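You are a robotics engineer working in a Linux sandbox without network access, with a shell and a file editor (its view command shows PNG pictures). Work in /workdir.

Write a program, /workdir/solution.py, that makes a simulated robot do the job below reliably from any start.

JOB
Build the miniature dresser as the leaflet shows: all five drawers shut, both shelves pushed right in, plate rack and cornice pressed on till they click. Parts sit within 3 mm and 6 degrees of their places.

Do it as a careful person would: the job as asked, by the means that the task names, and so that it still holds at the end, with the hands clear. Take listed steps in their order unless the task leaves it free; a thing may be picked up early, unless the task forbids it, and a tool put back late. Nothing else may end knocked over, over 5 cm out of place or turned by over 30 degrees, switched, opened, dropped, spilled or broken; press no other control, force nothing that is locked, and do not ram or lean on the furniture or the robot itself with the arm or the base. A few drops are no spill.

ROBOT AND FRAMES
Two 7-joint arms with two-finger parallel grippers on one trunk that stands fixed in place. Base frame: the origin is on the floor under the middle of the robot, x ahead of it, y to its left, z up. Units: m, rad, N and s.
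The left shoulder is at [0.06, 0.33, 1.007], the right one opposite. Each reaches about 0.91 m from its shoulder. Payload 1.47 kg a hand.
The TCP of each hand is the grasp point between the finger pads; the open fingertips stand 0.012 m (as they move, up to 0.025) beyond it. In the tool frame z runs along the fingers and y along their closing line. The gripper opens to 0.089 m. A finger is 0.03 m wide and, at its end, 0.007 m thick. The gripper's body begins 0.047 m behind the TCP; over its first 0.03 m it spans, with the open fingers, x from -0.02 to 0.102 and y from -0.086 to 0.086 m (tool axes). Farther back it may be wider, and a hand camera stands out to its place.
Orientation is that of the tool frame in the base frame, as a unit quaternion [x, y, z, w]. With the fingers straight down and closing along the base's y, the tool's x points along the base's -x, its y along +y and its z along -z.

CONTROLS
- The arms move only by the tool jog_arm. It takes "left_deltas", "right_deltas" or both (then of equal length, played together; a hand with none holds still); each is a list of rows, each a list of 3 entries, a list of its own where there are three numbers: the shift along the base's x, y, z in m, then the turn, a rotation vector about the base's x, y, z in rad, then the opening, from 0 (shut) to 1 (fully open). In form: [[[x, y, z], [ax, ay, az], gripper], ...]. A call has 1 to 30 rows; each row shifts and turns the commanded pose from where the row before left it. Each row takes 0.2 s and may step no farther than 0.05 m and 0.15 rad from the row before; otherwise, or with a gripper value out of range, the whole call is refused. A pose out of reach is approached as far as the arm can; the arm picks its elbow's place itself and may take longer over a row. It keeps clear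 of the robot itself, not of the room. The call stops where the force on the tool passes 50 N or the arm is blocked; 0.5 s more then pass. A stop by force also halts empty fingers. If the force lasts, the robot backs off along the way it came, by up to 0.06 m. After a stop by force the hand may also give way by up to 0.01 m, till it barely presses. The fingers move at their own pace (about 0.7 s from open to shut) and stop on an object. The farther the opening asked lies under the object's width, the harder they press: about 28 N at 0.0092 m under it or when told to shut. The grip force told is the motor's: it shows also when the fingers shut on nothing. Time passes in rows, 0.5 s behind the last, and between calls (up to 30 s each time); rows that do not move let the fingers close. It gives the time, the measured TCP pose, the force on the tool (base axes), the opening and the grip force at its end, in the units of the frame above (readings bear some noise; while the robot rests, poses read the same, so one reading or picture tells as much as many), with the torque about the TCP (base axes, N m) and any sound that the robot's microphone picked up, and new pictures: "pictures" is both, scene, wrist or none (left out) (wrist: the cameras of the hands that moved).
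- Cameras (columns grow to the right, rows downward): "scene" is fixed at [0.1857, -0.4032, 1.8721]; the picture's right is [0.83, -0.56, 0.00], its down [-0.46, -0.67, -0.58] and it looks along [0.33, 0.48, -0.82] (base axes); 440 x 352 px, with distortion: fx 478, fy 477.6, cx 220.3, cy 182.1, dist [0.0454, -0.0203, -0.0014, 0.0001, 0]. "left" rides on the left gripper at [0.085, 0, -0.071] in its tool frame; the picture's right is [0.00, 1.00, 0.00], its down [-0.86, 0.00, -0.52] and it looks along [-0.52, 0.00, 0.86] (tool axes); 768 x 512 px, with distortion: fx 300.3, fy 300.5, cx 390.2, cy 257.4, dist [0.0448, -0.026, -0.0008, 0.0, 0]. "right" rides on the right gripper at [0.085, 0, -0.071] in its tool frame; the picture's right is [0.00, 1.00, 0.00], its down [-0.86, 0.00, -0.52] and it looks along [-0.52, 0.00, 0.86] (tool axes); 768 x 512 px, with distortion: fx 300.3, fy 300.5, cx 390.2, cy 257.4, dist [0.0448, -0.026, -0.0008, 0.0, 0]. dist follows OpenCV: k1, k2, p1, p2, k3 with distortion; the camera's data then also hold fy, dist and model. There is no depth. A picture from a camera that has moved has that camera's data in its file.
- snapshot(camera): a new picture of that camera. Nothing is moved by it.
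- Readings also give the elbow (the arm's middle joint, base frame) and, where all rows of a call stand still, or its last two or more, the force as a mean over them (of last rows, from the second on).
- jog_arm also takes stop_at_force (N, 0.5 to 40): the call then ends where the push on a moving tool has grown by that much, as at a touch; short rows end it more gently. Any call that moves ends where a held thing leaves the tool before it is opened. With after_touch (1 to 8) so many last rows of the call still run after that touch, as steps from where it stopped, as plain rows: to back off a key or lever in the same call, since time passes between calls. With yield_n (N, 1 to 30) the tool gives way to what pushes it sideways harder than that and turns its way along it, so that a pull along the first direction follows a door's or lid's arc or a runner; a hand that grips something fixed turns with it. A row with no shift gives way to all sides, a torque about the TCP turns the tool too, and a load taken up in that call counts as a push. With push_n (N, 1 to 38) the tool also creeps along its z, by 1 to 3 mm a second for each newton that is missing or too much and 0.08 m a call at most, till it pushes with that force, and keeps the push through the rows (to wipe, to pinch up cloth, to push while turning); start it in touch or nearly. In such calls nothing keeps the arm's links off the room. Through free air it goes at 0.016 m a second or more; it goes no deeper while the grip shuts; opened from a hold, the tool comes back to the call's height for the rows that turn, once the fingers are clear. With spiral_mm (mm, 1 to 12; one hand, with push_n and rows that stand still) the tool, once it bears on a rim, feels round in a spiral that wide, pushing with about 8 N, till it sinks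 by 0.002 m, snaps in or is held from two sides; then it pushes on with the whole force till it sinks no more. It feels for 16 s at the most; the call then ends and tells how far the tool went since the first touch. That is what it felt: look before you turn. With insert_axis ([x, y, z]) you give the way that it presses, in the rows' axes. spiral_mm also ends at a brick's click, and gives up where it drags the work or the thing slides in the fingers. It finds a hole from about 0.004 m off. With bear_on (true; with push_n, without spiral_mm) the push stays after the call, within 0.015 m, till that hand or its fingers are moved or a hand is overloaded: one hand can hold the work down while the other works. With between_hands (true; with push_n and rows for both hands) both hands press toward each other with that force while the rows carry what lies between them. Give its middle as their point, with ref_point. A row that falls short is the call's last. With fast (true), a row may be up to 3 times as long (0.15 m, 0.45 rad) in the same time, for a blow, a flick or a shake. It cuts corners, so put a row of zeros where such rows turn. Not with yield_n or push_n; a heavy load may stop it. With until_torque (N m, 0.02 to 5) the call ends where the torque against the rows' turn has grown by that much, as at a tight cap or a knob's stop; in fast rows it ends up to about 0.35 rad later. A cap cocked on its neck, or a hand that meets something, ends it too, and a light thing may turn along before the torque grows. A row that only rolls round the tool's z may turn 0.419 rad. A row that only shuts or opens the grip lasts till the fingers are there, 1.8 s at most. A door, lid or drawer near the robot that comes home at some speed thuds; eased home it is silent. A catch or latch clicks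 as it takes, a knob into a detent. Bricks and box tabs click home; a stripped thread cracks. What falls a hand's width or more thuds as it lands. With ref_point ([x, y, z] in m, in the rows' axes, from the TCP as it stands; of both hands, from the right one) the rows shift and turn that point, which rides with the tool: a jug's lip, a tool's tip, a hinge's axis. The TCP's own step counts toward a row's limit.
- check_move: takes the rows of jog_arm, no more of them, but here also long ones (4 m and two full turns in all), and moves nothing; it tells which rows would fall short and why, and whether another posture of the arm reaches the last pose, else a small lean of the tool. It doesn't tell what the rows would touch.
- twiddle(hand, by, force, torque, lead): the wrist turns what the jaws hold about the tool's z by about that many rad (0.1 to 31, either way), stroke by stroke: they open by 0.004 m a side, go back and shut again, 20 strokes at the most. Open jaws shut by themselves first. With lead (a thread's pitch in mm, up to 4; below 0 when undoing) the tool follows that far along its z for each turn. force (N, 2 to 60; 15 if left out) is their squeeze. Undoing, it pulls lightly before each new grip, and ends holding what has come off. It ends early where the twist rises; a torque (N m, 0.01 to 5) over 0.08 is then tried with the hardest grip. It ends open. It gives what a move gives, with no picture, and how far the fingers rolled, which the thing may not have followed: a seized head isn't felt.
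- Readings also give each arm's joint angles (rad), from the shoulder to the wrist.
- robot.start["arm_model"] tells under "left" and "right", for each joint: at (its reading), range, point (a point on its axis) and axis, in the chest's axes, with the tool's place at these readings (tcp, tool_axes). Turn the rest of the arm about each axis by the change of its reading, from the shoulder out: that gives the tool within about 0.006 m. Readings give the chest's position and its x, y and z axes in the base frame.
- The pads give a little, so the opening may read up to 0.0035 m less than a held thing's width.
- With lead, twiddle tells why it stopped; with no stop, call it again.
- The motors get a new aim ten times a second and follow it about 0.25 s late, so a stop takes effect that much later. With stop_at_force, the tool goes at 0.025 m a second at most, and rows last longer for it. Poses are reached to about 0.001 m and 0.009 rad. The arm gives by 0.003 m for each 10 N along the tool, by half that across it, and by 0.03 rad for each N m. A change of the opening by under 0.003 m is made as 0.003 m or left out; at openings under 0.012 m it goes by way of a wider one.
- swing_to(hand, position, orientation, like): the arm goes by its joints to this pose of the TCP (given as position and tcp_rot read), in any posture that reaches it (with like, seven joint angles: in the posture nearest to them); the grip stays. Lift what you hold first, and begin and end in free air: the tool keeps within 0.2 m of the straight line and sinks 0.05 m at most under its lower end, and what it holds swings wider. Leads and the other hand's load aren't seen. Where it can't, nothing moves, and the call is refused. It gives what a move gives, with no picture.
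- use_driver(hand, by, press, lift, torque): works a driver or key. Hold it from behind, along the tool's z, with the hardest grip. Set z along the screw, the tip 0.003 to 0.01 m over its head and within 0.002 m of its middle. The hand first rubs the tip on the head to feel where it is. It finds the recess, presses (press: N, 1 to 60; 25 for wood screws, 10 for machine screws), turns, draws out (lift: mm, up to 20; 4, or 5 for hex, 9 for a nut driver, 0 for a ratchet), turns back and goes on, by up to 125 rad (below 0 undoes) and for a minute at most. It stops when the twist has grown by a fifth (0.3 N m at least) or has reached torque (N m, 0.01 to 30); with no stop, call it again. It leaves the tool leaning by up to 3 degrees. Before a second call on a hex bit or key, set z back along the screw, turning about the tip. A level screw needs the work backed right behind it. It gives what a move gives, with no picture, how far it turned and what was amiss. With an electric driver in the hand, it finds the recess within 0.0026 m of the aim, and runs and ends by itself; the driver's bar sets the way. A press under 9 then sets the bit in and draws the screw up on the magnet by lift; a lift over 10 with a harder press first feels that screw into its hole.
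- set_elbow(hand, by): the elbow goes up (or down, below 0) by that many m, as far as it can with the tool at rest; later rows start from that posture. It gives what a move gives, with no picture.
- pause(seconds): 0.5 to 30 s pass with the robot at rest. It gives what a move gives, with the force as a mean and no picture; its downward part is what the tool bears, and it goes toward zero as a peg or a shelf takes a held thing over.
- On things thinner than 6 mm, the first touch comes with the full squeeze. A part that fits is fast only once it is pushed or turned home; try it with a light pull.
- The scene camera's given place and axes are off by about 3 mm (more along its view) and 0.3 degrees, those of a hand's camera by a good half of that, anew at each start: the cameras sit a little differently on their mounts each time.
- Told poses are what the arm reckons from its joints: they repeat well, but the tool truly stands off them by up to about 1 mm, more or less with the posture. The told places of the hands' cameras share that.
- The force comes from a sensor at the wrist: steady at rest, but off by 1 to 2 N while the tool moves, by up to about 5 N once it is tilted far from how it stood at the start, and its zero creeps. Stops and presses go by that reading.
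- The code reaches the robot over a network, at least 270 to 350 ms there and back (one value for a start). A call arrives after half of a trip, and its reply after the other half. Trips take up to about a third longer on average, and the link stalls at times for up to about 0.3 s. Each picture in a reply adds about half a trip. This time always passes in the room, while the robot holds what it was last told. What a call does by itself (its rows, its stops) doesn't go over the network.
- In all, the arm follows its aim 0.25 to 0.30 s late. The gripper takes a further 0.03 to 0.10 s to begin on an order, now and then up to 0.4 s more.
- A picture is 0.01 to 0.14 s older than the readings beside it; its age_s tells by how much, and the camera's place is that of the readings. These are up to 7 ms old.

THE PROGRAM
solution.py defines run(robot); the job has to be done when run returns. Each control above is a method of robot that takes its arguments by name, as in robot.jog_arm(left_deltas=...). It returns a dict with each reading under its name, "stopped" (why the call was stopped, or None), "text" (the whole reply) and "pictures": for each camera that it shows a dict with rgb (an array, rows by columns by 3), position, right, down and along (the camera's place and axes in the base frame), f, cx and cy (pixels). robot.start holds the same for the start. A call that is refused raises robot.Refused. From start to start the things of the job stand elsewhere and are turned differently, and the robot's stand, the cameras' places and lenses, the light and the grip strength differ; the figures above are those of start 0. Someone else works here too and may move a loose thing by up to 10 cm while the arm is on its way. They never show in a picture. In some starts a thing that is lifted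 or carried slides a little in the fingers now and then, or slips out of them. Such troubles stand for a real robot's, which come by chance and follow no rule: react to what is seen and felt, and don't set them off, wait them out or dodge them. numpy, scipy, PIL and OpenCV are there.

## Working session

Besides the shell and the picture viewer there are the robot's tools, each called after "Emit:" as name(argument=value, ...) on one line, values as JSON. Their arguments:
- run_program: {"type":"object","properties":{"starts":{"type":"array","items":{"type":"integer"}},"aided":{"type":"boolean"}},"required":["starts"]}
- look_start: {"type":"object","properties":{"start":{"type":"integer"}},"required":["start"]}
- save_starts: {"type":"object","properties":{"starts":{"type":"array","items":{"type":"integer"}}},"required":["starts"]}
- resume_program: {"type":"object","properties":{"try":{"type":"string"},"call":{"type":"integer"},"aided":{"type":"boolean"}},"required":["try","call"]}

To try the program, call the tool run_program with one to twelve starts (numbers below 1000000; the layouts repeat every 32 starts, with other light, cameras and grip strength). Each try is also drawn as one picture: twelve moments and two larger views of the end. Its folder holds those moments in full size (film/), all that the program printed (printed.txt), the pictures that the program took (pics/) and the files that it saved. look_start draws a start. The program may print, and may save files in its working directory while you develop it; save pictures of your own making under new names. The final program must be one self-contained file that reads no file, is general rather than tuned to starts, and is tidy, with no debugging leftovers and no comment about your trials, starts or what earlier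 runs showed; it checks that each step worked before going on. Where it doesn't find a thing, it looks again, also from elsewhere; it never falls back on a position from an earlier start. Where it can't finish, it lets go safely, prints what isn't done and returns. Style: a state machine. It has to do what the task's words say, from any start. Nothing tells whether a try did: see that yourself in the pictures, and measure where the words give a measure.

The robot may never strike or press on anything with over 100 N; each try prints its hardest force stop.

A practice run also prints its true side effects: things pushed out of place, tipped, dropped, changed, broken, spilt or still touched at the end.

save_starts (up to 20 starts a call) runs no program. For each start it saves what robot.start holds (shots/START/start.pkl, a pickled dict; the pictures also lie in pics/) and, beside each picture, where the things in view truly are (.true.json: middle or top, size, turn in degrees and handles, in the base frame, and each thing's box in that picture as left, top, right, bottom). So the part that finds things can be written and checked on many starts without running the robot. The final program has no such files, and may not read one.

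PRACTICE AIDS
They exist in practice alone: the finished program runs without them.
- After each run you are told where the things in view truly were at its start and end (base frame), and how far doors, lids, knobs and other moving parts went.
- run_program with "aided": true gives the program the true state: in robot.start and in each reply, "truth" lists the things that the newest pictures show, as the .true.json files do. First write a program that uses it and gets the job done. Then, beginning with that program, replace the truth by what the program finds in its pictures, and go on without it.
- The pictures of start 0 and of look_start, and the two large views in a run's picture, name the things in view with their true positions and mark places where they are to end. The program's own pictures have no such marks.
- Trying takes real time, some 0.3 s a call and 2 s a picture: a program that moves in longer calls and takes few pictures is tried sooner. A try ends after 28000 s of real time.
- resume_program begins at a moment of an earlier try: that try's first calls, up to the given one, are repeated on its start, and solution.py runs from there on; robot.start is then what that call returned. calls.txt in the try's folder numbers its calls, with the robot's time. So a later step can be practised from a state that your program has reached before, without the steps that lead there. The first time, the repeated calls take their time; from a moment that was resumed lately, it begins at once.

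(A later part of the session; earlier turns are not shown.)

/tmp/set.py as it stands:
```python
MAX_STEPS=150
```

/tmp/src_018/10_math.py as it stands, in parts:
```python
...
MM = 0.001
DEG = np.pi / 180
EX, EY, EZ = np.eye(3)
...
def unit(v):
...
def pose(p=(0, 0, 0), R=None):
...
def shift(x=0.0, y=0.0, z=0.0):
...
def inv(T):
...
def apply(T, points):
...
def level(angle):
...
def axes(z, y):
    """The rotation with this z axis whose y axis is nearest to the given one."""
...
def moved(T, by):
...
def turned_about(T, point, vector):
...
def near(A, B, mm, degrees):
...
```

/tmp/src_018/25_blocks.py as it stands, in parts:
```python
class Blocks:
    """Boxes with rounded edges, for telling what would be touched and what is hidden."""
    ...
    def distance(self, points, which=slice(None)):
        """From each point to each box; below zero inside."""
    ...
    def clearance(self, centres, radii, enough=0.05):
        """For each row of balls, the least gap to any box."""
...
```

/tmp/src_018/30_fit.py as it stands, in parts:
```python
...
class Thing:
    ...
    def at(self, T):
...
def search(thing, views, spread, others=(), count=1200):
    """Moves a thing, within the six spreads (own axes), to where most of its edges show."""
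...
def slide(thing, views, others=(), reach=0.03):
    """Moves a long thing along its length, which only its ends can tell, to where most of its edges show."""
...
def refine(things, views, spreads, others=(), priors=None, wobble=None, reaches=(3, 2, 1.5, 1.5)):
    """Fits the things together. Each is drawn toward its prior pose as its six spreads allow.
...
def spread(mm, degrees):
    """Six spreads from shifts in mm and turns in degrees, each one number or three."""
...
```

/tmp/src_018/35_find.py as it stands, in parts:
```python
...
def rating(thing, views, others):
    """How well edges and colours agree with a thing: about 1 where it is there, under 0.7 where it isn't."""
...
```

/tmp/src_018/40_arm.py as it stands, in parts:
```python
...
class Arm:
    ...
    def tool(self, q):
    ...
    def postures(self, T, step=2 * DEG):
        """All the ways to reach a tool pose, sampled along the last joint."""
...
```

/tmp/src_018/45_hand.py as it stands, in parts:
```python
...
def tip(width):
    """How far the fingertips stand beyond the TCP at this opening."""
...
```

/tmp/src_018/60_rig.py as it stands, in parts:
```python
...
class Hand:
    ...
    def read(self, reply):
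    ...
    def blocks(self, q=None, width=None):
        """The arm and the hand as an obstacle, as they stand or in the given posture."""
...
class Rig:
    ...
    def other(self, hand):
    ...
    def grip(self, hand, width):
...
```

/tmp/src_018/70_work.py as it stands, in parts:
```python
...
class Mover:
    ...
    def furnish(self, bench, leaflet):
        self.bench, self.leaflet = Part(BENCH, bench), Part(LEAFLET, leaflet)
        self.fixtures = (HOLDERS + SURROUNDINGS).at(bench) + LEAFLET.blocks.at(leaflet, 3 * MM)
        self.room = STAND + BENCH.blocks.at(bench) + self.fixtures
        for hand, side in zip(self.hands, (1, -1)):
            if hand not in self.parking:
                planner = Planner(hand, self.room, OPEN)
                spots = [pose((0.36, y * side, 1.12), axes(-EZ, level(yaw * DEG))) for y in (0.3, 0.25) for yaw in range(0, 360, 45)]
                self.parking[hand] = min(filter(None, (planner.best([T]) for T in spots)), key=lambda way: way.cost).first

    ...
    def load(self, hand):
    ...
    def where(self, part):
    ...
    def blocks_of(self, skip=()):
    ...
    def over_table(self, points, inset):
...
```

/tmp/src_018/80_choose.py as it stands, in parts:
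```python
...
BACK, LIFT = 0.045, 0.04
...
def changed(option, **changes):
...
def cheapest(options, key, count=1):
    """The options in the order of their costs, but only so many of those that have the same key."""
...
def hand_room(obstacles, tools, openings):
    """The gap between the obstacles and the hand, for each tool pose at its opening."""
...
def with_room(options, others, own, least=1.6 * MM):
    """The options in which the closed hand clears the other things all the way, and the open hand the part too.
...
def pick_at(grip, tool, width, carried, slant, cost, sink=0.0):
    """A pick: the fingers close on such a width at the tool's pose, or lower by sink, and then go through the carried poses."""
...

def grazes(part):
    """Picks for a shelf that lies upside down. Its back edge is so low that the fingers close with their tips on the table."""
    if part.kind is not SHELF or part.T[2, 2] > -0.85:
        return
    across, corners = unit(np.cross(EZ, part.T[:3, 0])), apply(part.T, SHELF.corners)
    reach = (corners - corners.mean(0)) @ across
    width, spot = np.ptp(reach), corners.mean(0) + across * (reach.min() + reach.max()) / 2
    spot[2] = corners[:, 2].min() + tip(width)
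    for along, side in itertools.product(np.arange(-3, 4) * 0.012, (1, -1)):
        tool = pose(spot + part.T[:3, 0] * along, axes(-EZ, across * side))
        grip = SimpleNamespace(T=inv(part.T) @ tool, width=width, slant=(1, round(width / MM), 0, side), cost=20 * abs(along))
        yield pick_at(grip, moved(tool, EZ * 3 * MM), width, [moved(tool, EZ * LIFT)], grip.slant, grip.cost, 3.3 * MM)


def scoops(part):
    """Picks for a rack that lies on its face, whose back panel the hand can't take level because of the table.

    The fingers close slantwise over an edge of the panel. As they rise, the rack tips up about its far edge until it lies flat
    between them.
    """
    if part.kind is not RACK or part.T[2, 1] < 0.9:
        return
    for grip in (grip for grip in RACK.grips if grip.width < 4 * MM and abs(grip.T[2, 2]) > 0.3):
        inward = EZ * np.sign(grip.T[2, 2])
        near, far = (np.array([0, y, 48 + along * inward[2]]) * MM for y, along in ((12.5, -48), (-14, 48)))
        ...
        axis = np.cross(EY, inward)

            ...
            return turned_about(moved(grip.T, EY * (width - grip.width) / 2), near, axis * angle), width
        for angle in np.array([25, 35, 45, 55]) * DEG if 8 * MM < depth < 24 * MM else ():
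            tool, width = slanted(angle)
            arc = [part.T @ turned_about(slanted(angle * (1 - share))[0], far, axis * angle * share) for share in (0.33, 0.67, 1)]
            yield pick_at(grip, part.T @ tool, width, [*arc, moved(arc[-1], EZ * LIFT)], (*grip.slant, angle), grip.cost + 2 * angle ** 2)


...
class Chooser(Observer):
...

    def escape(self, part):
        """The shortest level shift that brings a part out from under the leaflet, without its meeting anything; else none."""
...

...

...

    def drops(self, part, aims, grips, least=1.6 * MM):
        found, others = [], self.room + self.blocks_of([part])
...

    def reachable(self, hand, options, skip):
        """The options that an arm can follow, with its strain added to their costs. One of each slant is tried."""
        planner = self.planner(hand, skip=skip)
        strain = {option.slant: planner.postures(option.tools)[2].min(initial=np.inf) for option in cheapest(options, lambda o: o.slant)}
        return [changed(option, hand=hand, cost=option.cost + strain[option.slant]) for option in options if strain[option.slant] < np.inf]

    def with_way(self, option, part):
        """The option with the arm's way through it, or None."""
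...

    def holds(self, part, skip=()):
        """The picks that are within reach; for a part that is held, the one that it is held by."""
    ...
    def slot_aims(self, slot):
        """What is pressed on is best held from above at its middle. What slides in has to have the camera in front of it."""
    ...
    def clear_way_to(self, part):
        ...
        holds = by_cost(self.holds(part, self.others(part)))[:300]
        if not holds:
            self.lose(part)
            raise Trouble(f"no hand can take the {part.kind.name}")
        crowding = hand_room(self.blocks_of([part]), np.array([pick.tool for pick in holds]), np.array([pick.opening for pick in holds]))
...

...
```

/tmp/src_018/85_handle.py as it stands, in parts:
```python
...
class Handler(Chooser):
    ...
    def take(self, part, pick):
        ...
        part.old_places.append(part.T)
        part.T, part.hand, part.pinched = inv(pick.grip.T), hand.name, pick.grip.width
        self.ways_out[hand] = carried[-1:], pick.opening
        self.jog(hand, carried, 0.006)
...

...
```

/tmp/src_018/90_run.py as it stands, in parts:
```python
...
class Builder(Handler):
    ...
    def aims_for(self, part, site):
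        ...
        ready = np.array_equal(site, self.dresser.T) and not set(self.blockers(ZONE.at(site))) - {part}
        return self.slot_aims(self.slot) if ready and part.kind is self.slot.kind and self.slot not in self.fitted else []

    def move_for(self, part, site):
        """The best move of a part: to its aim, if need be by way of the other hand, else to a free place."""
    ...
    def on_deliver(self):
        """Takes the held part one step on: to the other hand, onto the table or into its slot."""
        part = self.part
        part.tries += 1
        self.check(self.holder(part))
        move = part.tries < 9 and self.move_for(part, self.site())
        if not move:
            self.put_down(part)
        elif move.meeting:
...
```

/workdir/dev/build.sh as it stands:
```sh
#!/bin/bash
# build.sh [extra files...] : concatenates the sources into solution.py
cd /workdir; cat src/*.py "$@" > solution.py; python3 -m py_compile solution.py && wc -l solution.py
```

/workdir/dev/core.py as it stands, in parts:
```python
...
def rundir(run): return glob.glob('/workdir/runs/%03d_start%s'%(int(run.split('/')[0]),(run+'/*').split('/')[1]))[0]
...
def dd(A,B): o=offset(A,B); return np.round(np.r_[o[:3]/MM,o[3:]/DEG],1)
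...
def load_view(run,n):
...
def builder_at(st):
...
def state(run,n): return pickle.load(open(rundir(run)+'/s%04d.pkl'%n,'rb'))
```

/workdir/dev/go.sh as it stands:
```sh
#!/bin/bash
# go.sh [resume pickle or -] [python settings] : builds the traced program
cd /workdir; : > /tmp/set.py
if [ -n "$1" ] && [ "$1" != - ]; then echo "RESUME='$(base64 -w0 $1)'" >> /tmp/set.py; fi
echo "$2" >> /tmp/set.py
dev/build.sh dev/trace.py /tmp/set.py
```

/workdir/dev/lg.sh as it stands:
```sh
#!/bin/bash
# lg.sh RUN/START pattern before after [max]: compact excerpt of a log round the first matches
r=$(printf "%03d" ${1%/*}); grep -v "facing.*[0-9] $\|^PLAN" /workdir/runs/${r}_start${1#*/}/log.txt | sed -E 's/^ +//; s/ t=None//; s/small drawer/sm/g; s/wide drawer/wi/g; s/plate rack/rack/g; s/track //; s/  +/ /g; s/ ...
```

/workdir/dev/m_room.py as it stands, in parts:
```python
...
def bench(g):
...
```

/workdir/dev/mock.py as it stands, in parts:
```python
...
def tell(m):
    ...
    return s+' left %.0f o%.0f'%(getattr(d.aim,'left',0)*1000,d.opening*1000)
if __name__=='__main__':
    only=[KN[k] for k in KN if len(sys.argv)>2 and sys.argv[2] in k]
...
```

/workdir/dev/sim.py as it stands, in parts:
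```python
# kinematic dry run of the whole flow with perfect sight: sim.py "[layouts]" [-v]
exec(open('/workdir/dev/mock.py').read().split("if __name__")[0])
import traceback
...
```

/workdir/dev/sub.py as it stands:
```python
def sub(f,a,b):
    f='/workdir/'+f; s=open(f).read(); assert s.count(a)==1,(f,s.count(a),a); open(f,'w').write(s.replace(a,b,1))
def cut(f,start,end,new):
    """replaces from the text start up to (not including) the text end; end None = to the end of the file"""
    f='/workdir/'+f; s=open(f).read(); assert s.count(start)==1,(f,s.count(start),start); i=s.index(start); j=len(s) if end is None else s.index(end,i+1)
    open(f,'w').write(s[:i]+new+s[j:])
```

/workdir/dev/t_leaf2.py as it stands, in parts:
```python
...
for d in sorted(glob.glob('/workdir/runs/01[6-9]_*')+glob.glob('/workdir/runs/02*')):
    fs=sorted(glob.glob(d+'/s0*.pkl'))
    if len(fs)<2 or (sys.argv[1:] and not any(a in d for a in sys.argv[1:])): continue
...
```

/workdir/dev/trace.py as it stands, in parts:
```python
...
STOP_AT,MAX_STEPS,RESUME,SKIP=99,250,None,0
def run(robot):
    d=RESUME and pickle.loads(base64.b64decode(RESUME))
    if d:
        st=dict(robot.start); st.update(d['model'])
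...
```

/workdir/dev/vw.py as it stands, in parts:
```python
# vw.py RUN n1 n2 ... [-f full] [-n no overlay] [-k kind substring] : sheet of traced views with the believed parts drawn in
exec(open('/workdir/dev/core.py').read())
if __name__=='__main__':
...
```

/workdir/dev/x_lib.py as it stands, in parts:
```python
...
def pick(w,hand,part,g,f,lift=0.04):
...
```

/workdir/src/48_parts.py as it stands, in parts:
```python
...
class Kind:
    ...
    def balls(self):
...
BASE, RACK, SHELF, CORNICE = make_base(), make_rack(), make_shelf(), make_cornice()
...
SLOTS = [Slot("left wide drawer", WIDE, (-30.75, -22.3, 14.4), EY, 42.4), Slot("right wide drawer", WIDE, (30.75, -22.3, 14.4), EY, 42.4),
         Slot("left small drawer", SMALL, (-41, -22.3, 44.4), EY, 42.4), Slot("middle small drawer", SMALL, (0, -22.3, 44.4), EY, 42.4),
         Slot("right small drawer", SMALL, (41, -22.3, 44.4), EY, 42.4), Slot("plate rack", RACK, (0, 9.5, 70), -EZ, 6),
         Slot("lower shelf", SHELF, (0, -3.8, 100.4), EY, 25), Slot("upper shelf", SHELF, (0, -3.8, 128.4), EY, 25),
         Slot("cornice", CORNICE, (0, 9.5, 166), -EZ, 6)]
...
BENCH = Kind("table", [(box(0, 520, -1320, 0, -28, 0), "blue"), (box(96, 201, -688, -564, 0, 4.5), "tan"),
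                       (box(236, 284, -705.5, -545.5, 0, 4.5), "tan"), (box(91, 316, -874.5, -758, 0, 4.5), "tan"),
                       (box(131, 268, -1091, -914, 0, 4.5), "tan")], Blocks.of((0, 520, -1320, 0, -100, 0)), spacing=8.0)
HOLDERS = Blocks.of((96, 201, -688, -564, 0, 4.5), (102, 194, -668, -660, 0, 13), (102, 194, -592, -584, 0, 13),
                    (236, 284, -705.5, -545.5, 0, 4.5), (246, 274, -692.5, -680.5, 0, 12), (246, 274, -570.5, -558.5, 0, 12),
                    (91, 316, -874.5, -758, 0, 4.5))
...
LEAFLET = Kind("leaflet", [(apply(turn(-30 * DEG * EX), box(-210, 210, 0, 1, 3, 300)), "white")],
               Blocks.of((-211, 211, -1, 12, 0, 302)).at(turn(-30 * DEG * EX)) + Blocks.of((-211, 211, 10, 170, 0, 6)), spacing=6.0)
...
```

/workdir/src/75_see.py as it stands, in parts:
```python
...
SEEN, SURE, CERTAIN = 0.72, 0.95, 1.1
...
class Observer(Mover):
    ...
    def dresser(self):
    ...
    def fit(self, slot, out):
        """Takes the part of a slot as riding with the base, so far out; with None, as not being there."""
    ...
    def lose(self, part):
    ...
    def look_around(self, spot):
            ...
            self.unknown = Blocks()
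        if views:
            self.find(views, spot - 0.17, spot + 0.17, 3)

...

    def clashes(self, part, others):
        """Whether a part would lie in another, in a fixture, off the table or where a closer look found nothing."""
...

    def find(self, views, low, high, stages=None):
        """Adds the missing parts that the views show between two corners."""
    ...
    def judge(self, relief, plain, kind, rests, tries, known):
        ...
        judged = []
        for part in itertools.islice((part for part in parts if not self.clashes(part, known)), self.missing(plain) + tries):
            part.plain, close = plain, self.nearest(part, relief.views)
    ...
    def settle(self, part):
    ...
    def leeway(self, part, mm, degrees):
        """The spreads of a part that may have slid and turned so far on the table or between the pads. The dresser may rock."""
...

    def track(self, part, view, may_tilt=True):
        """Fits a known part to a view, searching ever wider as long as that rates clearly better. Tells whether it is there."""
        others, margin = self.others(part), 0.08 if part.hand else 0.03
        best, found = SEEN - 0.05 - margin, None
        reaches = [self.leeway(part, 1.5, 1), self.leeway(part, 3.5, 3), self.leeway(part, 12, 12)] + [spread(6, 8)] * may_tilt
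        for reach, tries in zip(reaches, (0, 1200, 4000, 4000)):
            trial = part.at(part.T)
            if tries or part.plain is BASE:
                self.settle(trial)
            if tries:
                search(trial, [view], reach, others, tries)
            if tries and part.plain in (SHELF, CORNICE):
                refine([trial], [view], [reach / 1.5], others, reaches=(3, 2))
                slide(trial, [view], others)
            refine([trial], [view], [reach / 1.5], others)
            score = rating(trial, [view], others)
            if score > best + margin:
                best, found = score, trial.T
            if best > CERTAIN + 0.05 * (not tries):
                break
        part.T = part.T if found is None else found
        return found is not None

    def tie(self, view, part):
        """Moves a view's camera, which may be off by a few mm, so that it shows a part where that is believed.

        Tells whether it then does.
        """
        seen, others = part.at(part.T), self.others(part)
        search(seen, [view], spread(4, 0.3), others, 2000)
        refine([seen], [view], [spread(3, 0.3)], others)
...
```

```bash
cd /workdir; cat > /tmp/a.py <<'E'
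exec(open('/workdir/dev/core.py').read())
for run in ('8','13','1'):
  last=None
  for f in sorted(glob.glob(f'/workdir/runs/018_start{run}/v0*.pkl')):
    d=pickle.load(open(f,'rb')); tt=[(t['name'][-4:],t['centre'],t['yaw'],t['tilt']) for t in d['truth'] or [] if 'leaflet' in t['name'] or ('rack' in t['name'] and run=='8')]
    for t in tt:
        key=t[0]; last=last or {}
        if key not in last or np.abs(np.subtract(last[key],t[1])).max()>0.0015:
            if int(f[-7:-4])<70 or key=='flet': print(run,f[-8:-4],t)
        last[key]=t[1]
E
python3 /tmp/a.py; W=190 dev/lg.sh 18/8 "move rack" 1 32; python3 dev/vw.py 18/8 64 65 67 69 -k rack -f
```

```text
8 v001 ('rack', [0.837, -0.114, 0.746], 13.0, 90)
8 v001 ('flet', [0.871, 0.141, 0.863], -88.0, 0)
8 v065 ('rack', [0.837, -0.099, 0.746], 13.0, 92)
8 v068 ('rack', [0.836, -0.083, 0.746], 13.0, 92)
8 v071 ('flet', [0.873, 0.164, 0.863], -90.0, 0)
13 v001 ('flet', [0.928, 0.054, 0.863], -91.0, 0)
13 v072 ('flet', [0.94, 0.055, 0.863], -91.0, 0)
1 v001 ('flet', [0.875, 0.075, 0.863], -90.0, 0)
1 v070 ('flet', [0.879, 0.08, 0.863], -89.0, 0)
FETCH rack call 286 cpu 182
move rack r c7.2 pick 1,3,5.5,3.14,0.96 g[-31. 12. 109.] o40 -> l 1,28,4.19,3.14 g[39. 0. 97.] at [ 0.6 07 0.91] slot left 0 o44
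v64 rack [0.2 0.3 -1.2|0 0.1 -0.2] r1.20
TROUBLE the right hand didn't get hold of the rack call 293 v 64
RECOVER rack call 293 t=730.8 cpu 206
relax right 1 [-0.3 0.2 1.6]
FETCH rack call 296 t=736.3 cpu 206
move rack r c7.3 pick 1,3,5.5,0,0.96 g[-31. 12. 109.] o40 -> l 1,28,4.19,3.14 g[39. 0. 97.] at [0.6 0. 0.89] slot left 0 o44
v65 rack [-2.3 4.1 -8.0|3.7 2.9 -2.1] r0.85 TRUTH off 7mm yaw 0 tilt 2
FETCH rack call 300 cpu 224
move rack r c7.0 pick 1,3,5.5,0,0.79 g[-15. 12. 108.] o29 -> l 1,28,4.19,0 g[39. 0. 97.] at [0.54 0.22 0.9 ] slot left 0 o44
v66 rack [5.9 -2.3 -6.7|-1.6 -3.3 0.6] r1.13
FETCH rack call 303 cpu 240
move rack r c7.2 pick 1,3,5.5,0,0.96 g[-15. 12. 108.] o42 -> l 1,28,4.19,0 g[39. 0. 97.] at [0.54 0.22 0.9 ] slot left 0 o44
v67 rack [-0.1 -0.4 -0.5|0.2 0.3 0] r1.08
TROUBLE the right hand didn't get hold of the rack call 309 v 67
RECOVER rack call 309 t=809.6 cpu 259
relax right 1 [-0.4 -0.2 1.2]
FETCH rack call 312 t=815.2 cpu 259
move rack r c8.5 pick 1,3,5.24,0,0.79 g[-24. 12. 110.] o28 -> l 1,28,3.93,3.14 g[43. 0. 96.] at [0.58 0.23 0.88] slot left 0 o44
v68 rack [3.6 -0.5 -15.4|0 -0.2 0] r1.15
FETCH rack call 316 cpu 273
move rack r c8.6 pick 1,3,5.24,3.14,0.79 g[-24. 12. 110.] o28 -> l 1,28,3.93,3.14 g[43. 0. 96.] at [0.54 0.2 0.88] slot left 0 o44
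v69 rack [-0.3 0.4 0.3|0 0 0.1] r1.17
closed 13.5 (3.0..18.2) [-0.19 0.23 3.98]
v70 rack right [-0.7 -0.2 0.1|0 0.2 -0.2] r1.14
DELIVER rack call 326 cpu 286
move rack r c2.9 pick - g[-23. 13. 109.] o13 -> l 1,28,3.93,3.14 g[43. 0. 96.] at [0.6 0.2 0.88] slot left 0 o44
v71 rack right [0.1 0.3 -0.1|0.2 0 0] r1.19
v72 rack right [0.8 -0.7 -0.2|-0.3 0.4 -0.2] r1.14
closed 28.1 (28.0..28.0) [ 0.31 01 -0.16]
v73 rack left [-0.8 -0.6 0.4|-0.2 0.6 -0.1] r1.18
DELIVER rack call 342 cpu 307
move rack l c2.4 pick - g[43. 0. 97.] o38 slot left 0 o44
```

View /workdir/dev/v/a.png

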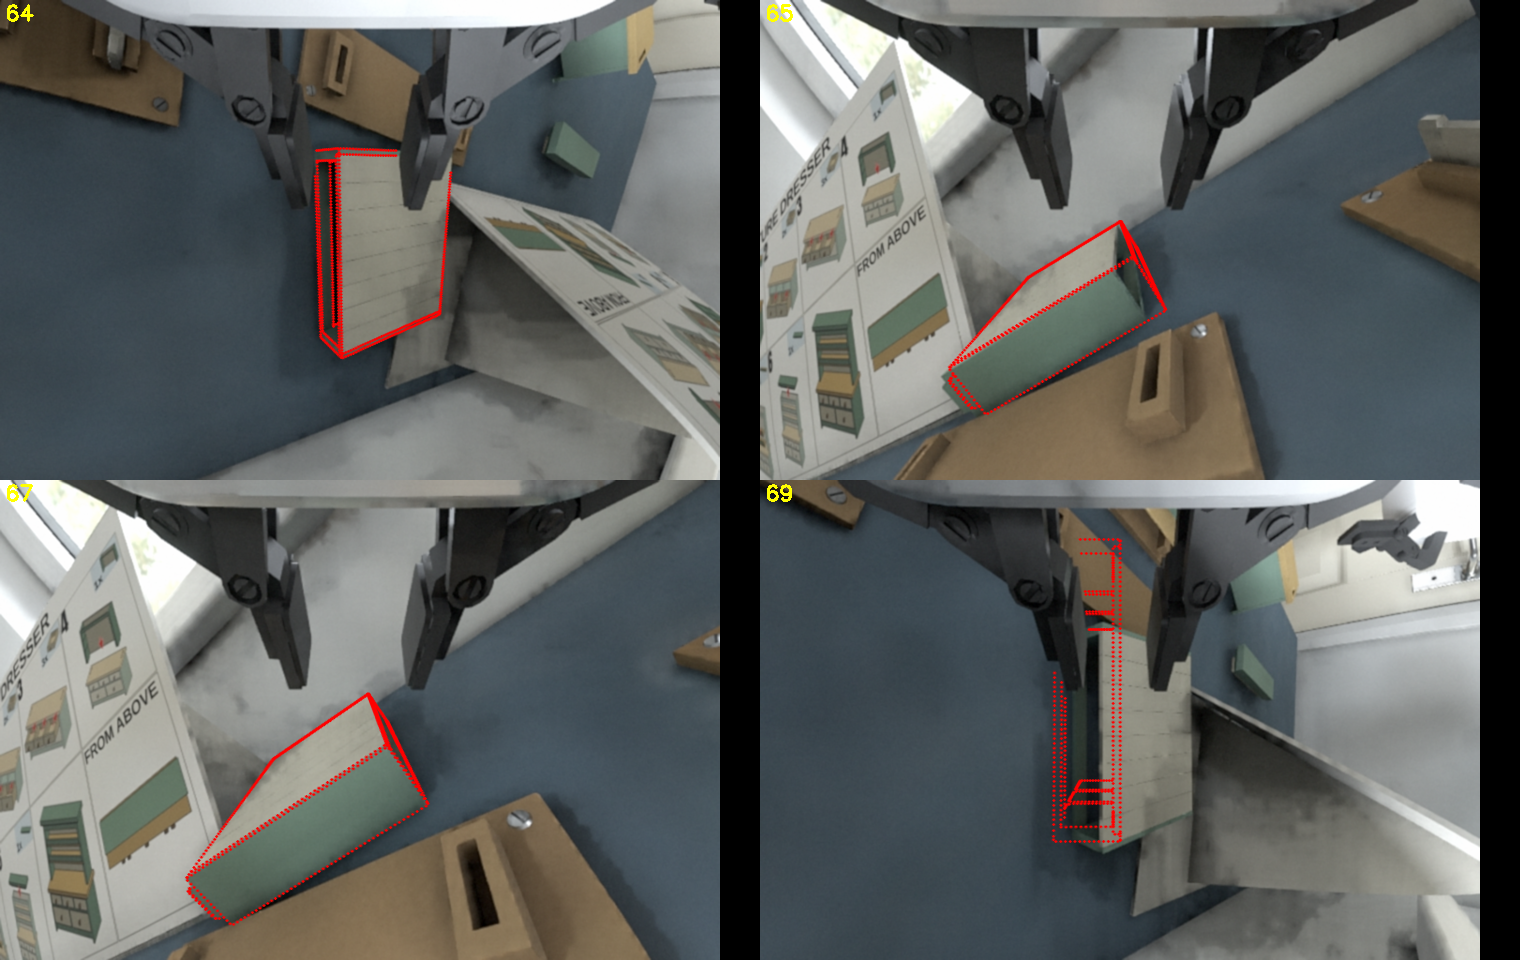

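```bash
cd /workdir; for f in runs/01[678]*/log.txt; do grep -A4 "move plate rack .* pick 1,3,[0-9.]*,[0-9.]*,[0-9.]* " $f | grep -B4 "closed\|get hold" | grep "move plate\|closed\|get hold" | sed -E 's/.*pick 1,3,([0-9.,]*) g(\[[^]]*\]) (o[0-9]*).*/\1 \2 \3/; s/ +closed/ closed/; s/ +TROUBLE.*/ MISS/' | tr '\n' ' ' | sed "s|^|${f:5:11} |; s/$/\n/"; done | cut -c1-260; cat > /tmp/a.py <<'E'
exec(open('/workdir/dev/core.py').read())
np.set_printoptions(precision=2,suppress=True,linewidth=200)
st=state('18/11',285); w=builder_at(st); r=[p for p in w.parts if p.kind is RACK][0]
obs=dict(leaf=LEAFLET.blocks.at(w.leaflet.T,3*MM),hold=HOLDERS.at(w.bench.T),table=BENCH.blocks.at(w.bench.T),parts=w.blocks_of([r]))
S=[s for s in scoops(r) if s.grip.T[2,2]>0 and s.slant[4]<0.8]
T=np.array([s.tool for s in S]); W=np.array([s.width for s in S])+0.006
R={k:np.min([hand_room(o,T@shift(z=-b),W) for b in (0,0.02,0.045)],0) for k,o in obs.items()}
R['own']=np.min([hand_room(RACK.blocks.at(r.T),T@shift(z=-b),W) for b in (0,0.02,0.045)],0)
m=np.min(list(R.values()),0)
for i in np.argsort(-m)[:10]: print(np.round(S[i].slant[2:],2),S[i].grip.T[:3,3]*1000//1,{k:round(v[i]*1000,1) for k,v in R.items()})
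E
python3 /tmp/a.py | sed 's/np.float64//g'
```

```text
016_start1/ 4.97,3.14,0.44 [-25.  12. 100.] o20  closed 10.5 (3.0..14.0) [-0.88  1.41  5.5 ] 
016_start5/ 1.31,0,0.61 [-25.  12.  -4.] o30  closed 13.6 (3.0..19.8) [-0.55  1.43  6.11] 
016_start6/ 1.05,0,0.61 [-31.  12.  -6.] o29  closed 14.0 (3.0..18.7) [0.59 0.27 5.23] 
017_start1/ 4.45,3.14,0.79 [-18.  12. 108.] o29  closed 13.6 (3.0..18.6) [-0.79  0.21  3.97] 
017_start5/ 1.57,0,0.61 [-22.  12. -10.] o29  closed 10.8 (3.0..13.5) [-0.71  0.6   3.18] 
017_start6/ 1.05,0,0.61 [-31.  12.  -6.] o29  closed 13.2 (3.0..18.7) [0.5  0.45 5.01] 
017_start8/ 5.5,3.14,0.79 [-15.  12. 108.] o29  closed 13.5 (3.0..18.5) [-1.02  0.07  4.24] 
018_start1/ 4.71,0,0.79 [-22.  12. 106.] o28  closed 15.0 (3.0..18.2) [-0.34  1.25  3.65] 
018_start10 4.45,3.14,0.61 [-18.  12. 108.] o24  closed 10.6 (3.0..13.7) [-0.71 -0.03  3.73] 
018_start13 3.93,0,0.96 [ 15.  12. 108.] o42  closed 18.2 (3.0..25.6) [-2.39  0.    5.13] 
018_start17 1.05,0,0.61 [16. 12. -7.] o28  closed 12.8 (3.0..18.1) [-0.74 -0.58  4.57] 
018_start6/ 1.31,0,0.61 [-37.  12.  -4.] o30  closed 13.2 (3.0..19.6) [-0.43  0.43  5.62] 
018_start7/ 3.67,0,0.96 [  6.  12. 107.] o40  closed 12.7 (3.0..24.0) [-0.7   0.76  2.9 ] 
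018_start8/ 5.5,3.14,0.96 [-31.  12. 109.] o40  MISS 5.5,0,0.96 [-15.  12. 108.] o42  MISS 5.24,3.14,0.79 [-24.  12. 110.] o28  closed 13.5 (3.0..18.2) [-0.19  0.23  3.98] 
[1.31 3.14 0.44] [-39.  12.  -9.] {'leaf': (0.8), 'hold': (0.6), 'table': (8.0), 'parts': (8.0), 'own': (3.0)}
[1.31 0.   0.44] [-39.  12.  -9.] {'leaf': (0.8), 'hold': (0.6), 'table': (8.0), 'parts': (8.0), 'own': (3.0)}
[1.31 3.14 0.44] [-40.  12. -16.] {'leaf': (0.6), 'hold': (6.5), 'table': (8.0), 'parts': (7.5), 'own': (2.6)}
[1.31 0.   0.44] [-40.  12. -16.] {'leaf': (0.6), 'hold': (6.5), 'table': (8.0), 'parts': (7.5), 'own': (2.6)}
[1.31 0.   0.44] [-40.  12. -13.] {'leaf': (0.5), 'hold': (3.8), 'table': (8.0), 'parts': (8.0), 'own': (2.9)}
[1.31 3.14 0.44] [-40.  12. -13.] {'leaf': (0.5), 'hold': (3.8), 'table': (8.0), 'parts': (8.0), 'own': (2.9)}
[1.31 0.   0.61] [-40.  12. -13.] {'leaf': (0.5), 'hold': (8.0), 'table': (8.0), 'parts': (8.0), 'own': (2.7)}
[1.31 3.14 0.61] [-40.  12. -13.] {'leaf': (0.5), 'hold': (8.0), 'table': (8.0), 'parts': (8.0), 'own': (2.7)}
[1.31 3.14 0.61] [-40.  12. -16.] {'leaf': (0.1), 'hold': (8.0), 'table': (8.0), 'parts': (8.0), 'own': (2.7)}
[1.31 0.   0.61] [-40.  12. -16.] {'leaf': (0.1), 'hold': (8.0), 'table': (8.0), 'parts': (8.0), 'own': (2.7)}
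```

```bash
cd /workdir; cat > /tmp/e.py <<'E'
exec(open('/workdir/dev/sub.py').read())
sub('src/70_work.py','LEAFLET.blocks.at(leaflet, 3 * MM)','LEAFLET.blocks.at(leaflet)')
cut('src/80_choose.py','    def escape(self, part):','    def drops(self','''    def escapes(self, part):
        """A few of the shortest level shifts that bring a part out from under the leaflet without its meeting anything else."""
        leaflet, (centres, radii) = LEAFLET.blocks.at(self.leaflet.T), part.kind.balls
        others = self.fixtures + self.blocks_of([part])

        def room(obstacles, shifts):
            return obstacles.clearance(apply(part.T, centres) + np.array(shifts)[:, None], radii).min()

        def frees(by):
            return room(leaflet, by + np.outer(np.arange(1, 7) * 0.02, EZ)) > 5 * MM and room(others, np.linspace(0, by, 8) + EZ * 2 * MM) > least
        least = min(3 * MM, room(others, [EZ * 2 * MM]) - 0.5 * MM)
        if frees(np.zeros(3)):
            return []
        found = (next(filter(frees, np.outer(np.arange(1, 11) * 0.01, level(azimuth * DEG))), None) for azimuth in range(0, 360, 30))
        return sorted((by for by in found if by is not None), key=np.linalg.norm)[:3]

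    def picks(self, part, skip=()):
        options = [pick_at(grip, tool, grip.width, [moved(tool, EZ * LIFT)], grip.slant, grip.cost + 0.5 * (1 + tool[2, 2]))
                   for grip in part.kind.grips for tool in [part.T @ grip.T] if tool[2, 2] < 0.1]
        options += [*scoops(part), *grazes(part)]
        options = [pick_at(o.grip, o.tool, o.width, [moved(T, by + EZ * MM) for T in (o.tool, *o.carried)], o.slant, o.cost, o.sink)
                   for by in self.escapes(part) for o in options] or options
        options = with_room(options, self.room + self.blocks_of([part, *skip]), part.kind.blocks.at(part.T))
        return [changed(option, cost=option.cost + 1.5 * part.failed_grips.count(option.slant)) for option in options]

''')
cut('src/80_choose.py','    def reachable(self, hand','    def with_way','''    def reachable(self, hand, options, skip):
        """The options that an arm can follow, with its strain added to their costs. Of many options, one of each slant is tried."""
        planner, key = self.planner(hand, skip=skip), id if len(options) < 200 else lambda option: option.slant
        strain = {key(option): planner.postures(option.tools)[2].min(initial=np.inf) for option in cheapest(options, key)}
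        return [changed(option, hand=hand, cost=option.cost + strain[key(option)]) for option in options if strain[key(option)] < np.inf]

''')
sub('src/80_choose.py','''    between them.
    """''','''    between them. The steeper they come, the more they tend to push it away instead.
    """''')
sub('src/80_choose.py','''        for angle in np.array([25, 35, 45, 55]) * DEG if 8 * MM < depth < 24 * MM else ():
''','''        for angle, cost in zip(np.array([25, 35, 45, 53]) * DEG, (0.4, 0.7, 1.5, 5)) if 8 * MM < depth < 24 * MM else ():
''')
sub('src/80_choose.py','(*grip.slant, angle), grip.cost + 2 * angle ** 2)','(*grip.slant, angle), grip.cost + cost)')
E
python3 /tmp/e.py; grep -n "escape" src/*.py dev/*.py | cut -c1-120; cat > /tmp/a.py <<'E'
exec(open('/workdir/dev/mock.py').read().split("if __name__")[0])
for run,c in (('18/11',285),('18/8',286),('18/13',None),('18/7',None),('18/1',None)):
    if c is None:
        import re; L=open(rundir(run)+'/log.txt').read(); c=int(re.findall(r'FETCH .* call (\d+)',L[:L.index('move plate rack')])[-1])
    c=max(int(f[-8:-4]) for f in glob.glob(rundir(run)+'/s0*.pkl') if int(f[-8:-4])<=c)
    st=state(run,c); w=builder_at(st); r=[p for p in w.parts if p.kind is RACK][0]; w.slot=SLOTS[5]
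    for s in SLOTS[:5]: w.fit(s,0.0)
    t=time.time(); H=w.holds(r); print(run,c,np.round(w.escapes(r),3).tolist(),len(w.picks(r)),len(H),'%.0fs'%(time.time()-t))
    print('   ',tell(w.move_for(r,w.dresser.T)),'%.0fs'%(time.time()-t))
E
python3 /tmp/a.py
```

```text
src/80_choose.py:137:    def escapes(self, part):
src/80_choose.py:158:                   for by in self.escapes(part) for o in options] or options
18/11 285 [[0.03, -0.052, 0.0], [0.052, -0.03, 0.0], [0.09, 0.0, 0.0]] 49 25 12s
    r c6.4 pick[1.0, 3.0, 1.31, 3.14, 0.44] g[-39.0, 12.0, -13.0] o16 -> l [1.0, 28.0, 4.71, 0.0] g[0.0, 0.0, 93.0] at [0.55 0.09 0.91] c9.8 left 0 o44 30s
18/8 286 [[-0.0, -0.02, 0.0], [0.01, -0.017, 0.0], [0.026, -0.015, 0.0]] 628 259 14s
    r c7.5 pick[1.0, 3.0, 5.5, 3.14, 0.79] g[-15.0, 12.0, 108.0] o29 -> l [1.0, 28.0, 4.19, 3.14] g[39.0, 0.0, 97.0] at [ 0.6  -0.06  0.91] c8.0 left 0 o44 27s
18/13 322 [] 32 32 5s
    r c7.5 pick[1.0, 3.0, 3.67, 0.0, 0.79] g[6.0, 12.0, 107.0] o27 left 0 o9 9s
18/7 252 [] 342 117 5s
    r c7.7 pick[1.0, 3.0, 3.93, 0.0, 0.79] g[-1.0, 12.0, 108.0] o29 left 0 o9 9s
18/1 295 [[-0.005, 0.009, 0.0], [-0.009, 0.005, 0.0], [-0.01, 0.0, 0.0]] 913 1618 15s
    r c4.7 pick[1.0, 3.0, 1.83, 3.14, 0.61] g[25.0, 12.0, -4.0] o30 -> l [1.0, 28.0, 4.71, 0.0] g[0.0, 0.0, 93.0] at [ 0.57 -0.1   0.94] c8.9 left 0 o44 36s
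```

```bash
cd /workdir; cat > /tmp/e.py <<'E'
exec(open('/workdir/dev/sub.py').read())
sub('src/80_choose.py','key=np.linalg.norm)[:3]','key=lambda by: np.linalg.norm(by) + by[0] / 2)[:3]')
cut('src/80_choose.py','def grazes(part):','def scoops','''def grazes(part, table):
    """Picks for a shelf that lies upside down. Its back edge is so low that the fingers close with their tips pressed on the table."""
    if part.kind is not SHELF or part.T[2, 2] > -0.85:
        return
    across, corners = unit(np.cross(EZ, part.T[:3, 0])), apply(part.T, SHELF.corners)
    reach = (corners - corners.mean(0)) @ across
    width, spot = np.ptp(reach), corners.mean(0) + across * (reach.min() + reach.max()) / 2
    spot[2] = table + tip(width)
    for along, side in itertools.product(np.arange(-3, 4) * 0.012, (1, -1)):
        tool = pose(spot + part.T[:3, 0] * along * (1, 1, 0), axes(-EZ, across * side))
        grip = SimpleNamespace(T=inv(part.T) @ tool, width=width, slant=(1, round(width / MM), 0, side), cost=20 * abs(along))
        yield pick_at(grip, moved(tool, EZ * 3 * MM), width, [moved(tool, EZ * LIFT)], grip.slant, grip.cost, 7 * MM)


''')
sub('src/80_choose.py','*grazes(part)]','*grazes(part, self.bench.T[2, 3])]')
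sub('src/80_choose.py','''        if not holds:
            self.lose(part)
''','''        part.tries += 1
        if not holds or part.tries > 2:
            self.keep_clear = Blocks()
            self.lose(part)
''')
sub('src/85_handle.py','''        part.T, part.hand, part.pinched = inv(pick.grip.T), hand.name, pick.grip.width
''','''        part.T, part.hand, part.pinched, part.tries = inv(pick.grip.T), hand.name, pick.grip.width, 0
''')
sub('src/90_run.py','''        return self.slot_aims(self.slot) if ready and part.kind is self.slot.kind and self.slot not in self.fitted else []
''','''        wanted = part.kind is self.slot.kind and self.slot not in self.fitted
        return self.slot_aims(self.slot) if ready and wanted and part.tries < 11 else []
''')
sub('src/90_run.py','''        """Takes the held part one step on: to the other hand, onto the table or into its slot."""''',
'''        """Takes the held part one step on: to the other hand, onto the table or into its slot.

        After many tries it is set down to be taken afresh, and in the end put down just anyhow.
        """''')
sub('src/90_run.py','part.tries < 9 and','part.tries < 20 and')
cut('src/75_see.py','    def clashes(self','    def find(self','''    def clashes(self, part, others, slack=3 * MM):
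        """Whether a part would lie in another, in a fixture, in the air, off the table or where a closer look found nothing."""
        inside = apply(part.T, part.kind.balls[0])
        taken = sum((other.kind.bulk.at(self.where(other)) for other in others), self.fixtures)
        borne = (taken + BENCH.blocks.at(self.bench.T)).distance(apply(part.T, part.shape.points)).min() < slack
        return ((taken.distance(inside).min(1) < -0.5 * MM).mean() > 0.2 or not borne or not self.over_table(inside.mean(0), 0)
                or any(kind is part.plain and near(T, part.T, 4, 6) for kind, T in self.ghosts))

''')
sub('src/75_see.py','if not self.clashes(part, known)), self.missing','if not self.clashes(part, known, 7 * MM)), self.missing')
sub('src/75_see.py','''        if views:
            self.find(views, spot - 0.17, spot + 0.17, 3)''','''        if views:
            self.find(views, spot - 0.17, spot + 0.17, 1 + len(views))''')
cut('src/75_see.py','    def track(self, part','    def tie(self','''    def track(self, part, view, may_tilt=True):
        """Fits a known part to a view, searching ever wider as long as that rates clearly better. Tells whether it is there.

        A held part may also have swung round between the pads.
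        """
        others, margin = self.others(part), 0.08 if part.hand else 0.03
        best, found, wide = SEEN - 0.05 - margin, None, self.leeway(part, 12, 12)
        stages = [(self.leeway(part, 1.5, 1), 0, 0), (self.leeway(part, 3.5, 3), 1200, 0), (wide, 4000, 0)]
        stages += [(spread(6, 8), 4000, 0)] * may_tilt + [(wide, 4000, swung) for swung in (20, -20, 40, -40, 60, -60) if part.hand]
        for reach, tries, swung in stages:
            if swung and best > SURE:
                break
            trial = part.at(turned_about(part.T, EZ * 0.01, EY * swung * DEG))
            if tries or part.plain is BASE:
                self.settle(trial)
            if tries:
                search(trial, [view], reach, others, tries)
            if tries and part.plain in (SHELF, CORNICE):
                refine([trial], [view], [reach / 1.5], others, reaches=(3, 2))
                slide(trial, [view], others)
            refine([trial], [view], [reach / 1.5], others)
            score = rating(trial, [view], others)
            if score > best + margin:
                best, found = score, trial.T
            if best > CERTAIN + 0.05 * (not tries):
                break
        part.T = part.T if found is None else found
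        return found is not None

''')
E
python3 /tmp/e.py; cat > /tmp/a.py <<'E'
exec(open('/workdir/dev/core.py').read())
for n in (33,34,35):
    v,parts,st=load_view('18/23',n); w=builder_at(st); p=[p for p in w.parts if p.hand][0]
    p.T=[q for q in load_view('18/23',33)[1] if q.hand][0].T; b=p.T; t=time.time()
    print(n,w.track(p,v),dd(b,p.T),rating(p,[v],w.others(p)),'%.1fs'%(time.time()-t))
Q=[]
for f in glob.glob('/workdir/runs/01[78]*/v*.pkl'):
    Q+=list(pickle.load(open(f,'rb'))['state']['q'])
Q=np.unique(np.round(Q,2),axis=0); print(len(Q),np.histogram(Q[:,5],np.arange(-1.75,3.3,0.25))[0]); print(Q[Q[:,5]<-0.3][:8])
E
python3 /tmp/a.py; cat dev/t_find.py | head -30
```

```text
33 True [  0.4  -0.7  -4.9 -35.5  -0.1   0.1] 1.0794339076102337 0.9s
34 True [  0.1  -0.1  -4.7 -23.2  -0.1  -0.2] 1.1907364028991736 0.8s
35 True [  0.3  -0.   -4.9 -22.5   0.1  -0. ] 1.1523483044175076 0.7s
2994 [  0   3  64  38  56  22  22  26 217 475 790 642 389 222  15  11   0   2   0   0]
[[-2.22 -1.19  1.74  1.73 -1.83 -1.11 -0.36]
 [-2.17 -1.18  1.73  1.78 -1.84 -1.1  -0.37]
 [-2.16 -1.13  1.94  1.63 -1.79 -1.06 -1.02]
 [-2.14 -1.12  1.92  1.69 -1.78 -1.07 -1.06]
 [-2.13 -1.09  1.94  1.74 -1.77 -1.02 -1.09]
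 [-2.07 -1.04  1.88  1.81 -1.8  -1.06 -1.12]
 [-2.07 -1.04  1.88  1.82 -1.8  -1.06 -1.12]
 [-1.92 -1.17  1.93  2.41 -0.73 -1.2  -1.95]]
exec(open('/workdir/dev/vw.py').read().split("if __name__")[0])
exec(open('/workdir/dev/sv.py').read().split("if __name__")[0].split('\n',1)[1])
exec(open('/workdir/dev/mock.py').read().split("exec(open('/workdir/dev/core.py').read())")[1].split("if __name__")[0])
for a in sys.argv[1:]:
    n=a.split('/')[-1]; r=Fake(n); w=Observer(r); t=time.time()
    if '/' in a:
        st=None; views=[]
        for k in range(1,12):
            v,parts,st=load_view(a,k)
            if parts and views and len(views)>=7: break
            views.append(v)
            if parts: break
        views=views[-7:]; truth=truth_of(int(n)%32); w.furnish(st['bench'],st['leaflet'])
    else:
        views,truth,bT=load_survey(n); w.find_table(r.start['pictures'])
        tints=[table_tint(v,bT) for v in views]
        for i,v in enumerate(views): v.table=np.median([x for x in (tints[:4] if i<4 else tints[4:]) if x is not None],0)
        refine([w.bench], views, [spread((5, 5, 0.5), (0, 0, 0.4))], wobble=1 * MM, reaches=(8, 5, 3, 2))
        search(w.leaflet, views, spread((45, 35, 0), (0, 0, 7)), (), 6000); refine([w.leaflet], views, [spread((5, 5, 0), (0, 0, 1))], wobble=1 * MM)
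        w.furnish(w.bench.T,w.leaflet.T)
    w.find(views,*apply(w.bench.T,WORK_AREA)); o=[]
    for p in sorted(w.parts,key=lambda p:p.kind.name):
        tt=[x for x in truth if KN.get(x['name']) is p.kind]; c=apply(p.T,p.shape.centre); x=min(tt,key=lambda x:np.linalg.norm(c-x['centre']))
        d,ang=gap(p.T@pose(p.shape.centre),true_pose(x)@pose(p.shape.centre)); bad=d>0.004 or ang>5*DEG
        if bad or p.kind is CORNICE or p.facing<120: o.append('%s%s %.0f,%.0f r%.2f f%d'%('!'*int(bad),p.kind.name[:2],d*1000,ang/DEG,rating(p,w.nearest(p,views),w.others(p)),p.facing))
    print(a,'%.0fs'%(time.time()-t),len(w.parts),' | '.join(o),flush=True)
```

```bash
cd /workdir; export OMP_NUM_THREADS=1; (python3 dev/t_find.py 18/1 18/2 18/4 18/6 18/7 18/8 18/10 > /tmp/f1.txt 2>&1 &) ; python3 dev/t_find.py 18/11 18/13 18/17 18/23 18/30 17/0 17/3 17/5 2>&1 | cut -c1-150; cat /tmp/f1.txt | cut -c1-150
python3 - <<'E'
exec(open('/workdir/dev/sub.py').read())
sub('dev/trace.py','''    d=RESUME and pickle.loads(base64.b64decode(RESUME))
''','''    d=RESUME and min((pickle.loads(base64.b64decode(x)) for x in RESUME.split()),key=lambda d:sum(np.abs(q-robot.start.get(n+'_joint angles',q)).sum() for n,q in zip(('left','right'),d['q'])))
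''')
sub('dev/go.sh','''echo "RESUME='$(base64 -w0 $1)'" >> /tmp/set.py''','''echo "RESUME='$(for f in $1; do base64 -w0 $f; echo -n ' '; done)'" >> /tmp/set.py''')
E
sed -n '386,394p' runs/018_start8/log.txt | cut -c1-140; grep -n "" runs/018_start8/calls.txt | sed -n '452,468p' | tr '\n' ';'; ls runs/018_start8/s04[5-7]*; grep -c refused runs/018_start11/log.txt runs/018_start23/log.txt
```

```text
18/11 33s 10 !co 1,180 r1.03 f2
18/13 31s 10 !co 2,180 r1.07 f14
18/17 31s 10 co 0,0 r1.02 f36
18/23 30s 10 co 2,0 r1.12 f257
18/30 24s 10 co 1,0 r1.12 f13
17/0 26s 10 co 1,0 r1.17 f51
17/3 40s 10 co 1,0 r1.13 f46
17/5 54s 10 co 2,1 r0.82 f38
18/1 48s 10 co 2,0 r0.92 f171 | !pl 6,179 r0.99 f47
18/2 32s 10 co 1,0 r1.04 f36
18/4 86s 10 co 1,0 r1.08 f127
18/6 46s 10 co 1,0 r1.07 f45
    touch 6 False moved 39.9 short 0.7 [ 0.3 -0.2 -0.4]
    LOSE shelf (0.615 0.336 0.757 y-135 t90) v 94
PLAN upper shelf call 461 t=1262.7 cpu 418
SURVEY upper shelf call 461 t=1262.7 cpu 418
    facing shelf 0 -> 16 TURNED
    found [('shelf', '(0.621 0.329 0.733 y-135 t160)', 16)]
PLAN upper shelf call 466 t=None cpu 429
FETCH upper shelf call 466 t=None cpu 429
    move shelf l c4.2 pick 1,27,0,1 g[-12.   4. -15.] o43 -> r 2,11,2.09,0 g[ 36. -16.   6.] at [0.59 0.17 0.88] slot left 6 o21
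452:452 1239.7 s jog_arm;453:453 1241.6 s jog_arm;454:454 1246.2 s swing_to;455:455 1249.9 s swing_to;456:456 1252.1 s swing_to;457:457 1254.7 s swing_to;458:458 1256.0 s swing_to;459:459 1258.9 s jog_arm;460:460 1260.4 s jog_arm;461:461 1262.7 s jog_arm;462:462 1267.6 s swing_to;463:463 1269.5 s jog_arm;464:464 1269.9 s snapshot;465:465 1276.9 s swing_to;466:466 1277.3 s snapshot;467:467 1294.7 s jog_arm;468:468 1297.6 s swing_to;runs/018_start8/s0454.pkl
runs/018_start8/s0461.pkl
runs/018_start8/s0466.pkl
runs/018_start8/s0472.pkl
runs/018_start11/log.txt:0
runs/018_start23/log.txt:0
```

```bash
cd /workdir; cat /tmp/f1.txt | cut -c1-150; cat dev/go.sh; grep -n "RESUME" dev/trace.py | cut -c1-120; grep -n "def escapes\|def grazes\|def find_leaflet\|borne\|swung" src/*.py | cut -c1-110; ls runs/018_start23/s012* runs/018_start11/s028*
```

```text
18/1 48s 10 co 2,0 r0.92 f171 | !pl 6,179 r0.99 f47
18/2 32s 10 co 1,0 r1.04 f36
18/4 86s 10 co 1,0 r1.08 f127
18/6 46s 10 co 1,0 r1.07 f45
18/7 62s 10 !co 2,180 r0.93 f5
18/8 46s 10 co 1,0 r1.12 f13
18/10 47s 10 co 3,1 r1.03 f20
#!/bin/bash
# go.sh [resume pickle or -] [python settings] : builds the traced program
cd /workdir; : > /tmp/set.py
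if [ -n "$1" ] && [ "$1" != - ]; then echo "RESUME='$(for f in $1; do base64 -w0 $f; echo -n ' '; done)'" >> /tmp/set.py; fi
echo "$2" >> /tmp/set.py
dev/build.sh dev/trace.py /tmp/set.py
91:STOP_AT,MAX_STEPS,RESUME,SKIP=99,250,None,0
93:    d=RESUME and min((pickle.loads(base64.b64decode(x)) for x in RESUME.split()),key=lambda d:sum(np.abs(q-robot.star
src/75_see.py:104:    def find_leaflet(self, views):
src/75_see.py:151:        borne = (taken + BENCH.blocks.at(self.bench.T)).distance(apply(part.T, part.shape.po
src/75_see.py:152:        return ((taken.distance(inside).min(1) < -0.5 * MM).mean() > 0.2 or not borne or not
src/75_see.py:241:        A held part may also have swung round between the pads.
src/75_see.py:246:        stages += [(spread(6, 8), 4000, 0)] * may_tilt + [(wide, 4000, swung) for swung in (
src/75_see.py:247:        for reach, tries, swung in stages:
src/75_see.py:248:            if swung and best > SURE:
src/75_see.py:250:            trial = part.at(turned_about(part.T, EZ * 0.01, EY * swung * DEG))
src/80_choose.py:68:def grazes(part, table):
src/80_choose.py:137:    def escapes(self, part):
runs/018_start11/s0285.pkl
runs/018_start23/s0120.pkl
runs/018_start23/s0129.pkl
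```

```bash
cd /workdir; dev/go.sh "runs/018_start8/s0466.pkl runs/018_start11/s0285.pkl" "MAX_STEPS=16"
```

```text
2890 solution.py
```

Emit:
resume_program(try="018_start8", call=466, aided=true)

```text
start 8: the program ran to its end; ended at 1427 s after 62 calls; force stops 0; side effects: dresser shelf is still touched; picture: runs/020_start8/film.png
truly, at the start (base frame, m): dresser base middle [0.664, 0.06, 0.765], turned 133.0 degrees; small dresser drawer middle [0.697, 0.364, 0.738], turned 11.0 degrees; small dresser drawer middle [0.686, 0.292, 0.738], turned -95.0 degrees; small dresser drawer middle [0.638, 0.187, 0.738], turned 1.0 degrees; wide dresser drawer middle [0.615, 0.417, 0.743], turned -148.0 degrees; wide dresser drawer middle [0.556, 0.245, 0.743], turned -32.0 degrees; dresser shelf middle [0.601, -0.115, 0.748], turned -90.0 degrees; dresser shelf middle [0.659, -0.115, 0.748], turned -90.0 degrees; plate rack middle [0.837, -0.114, 0.746], turned 13.0 degrees; dresser cornice middle [0.525, -0.026, 0.739], turned -92.0 degrees
truly, at the end (base frame, m): dresser base middle [0.588, 0.053, 0.765], turned -125.0 degrees; small dresser drawer middle [0.562, 0.022, 0.782], turned -125.0 degrees; small dresser drawer middle [0.585, 0.055, 0.782], turned -124.0 degrees; small dresser drawer middle [0.608, 0.089, 0.782], turned -124.0 degrees; wide dresser drawer middle [0.567, 0.03, 0.757], turned -125.0 degrees; wide dresser drawer middle [0.602, 0.081, 0.757], turned -124.0 degrees; dresser shelf middle [0.595, 0.049, 0.836], turned -125.0 degrees; dresser shelf middle [0.64, 0.15, 0.858], turned 161.0 degrees; plate rack middle [0.596, 0.048, 0.845], turned -125.0 degrees; dresser cornice middle [0.701, 0.17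, 0.739], turned -90.0 degrees; dresser leaflet middle [0.873, 0.164, 0.863], turned -90.0 degrees; eared end slat middle [0.626, -0.269, 0.744], turned -90.0 degrees
truly, parts that move: door turns from 0 (shut) to 100 (open) degrees: 0 at the start, 0 to 0 on the way, 0 at the end
FETCH: the left hand didn't get hold of the shelf
FETCH: the left hand didn't get hold of the shelf
FETCH: the left hand didn't get hold of the shelf
done 7 cpu 38 calls 528 views 11
```

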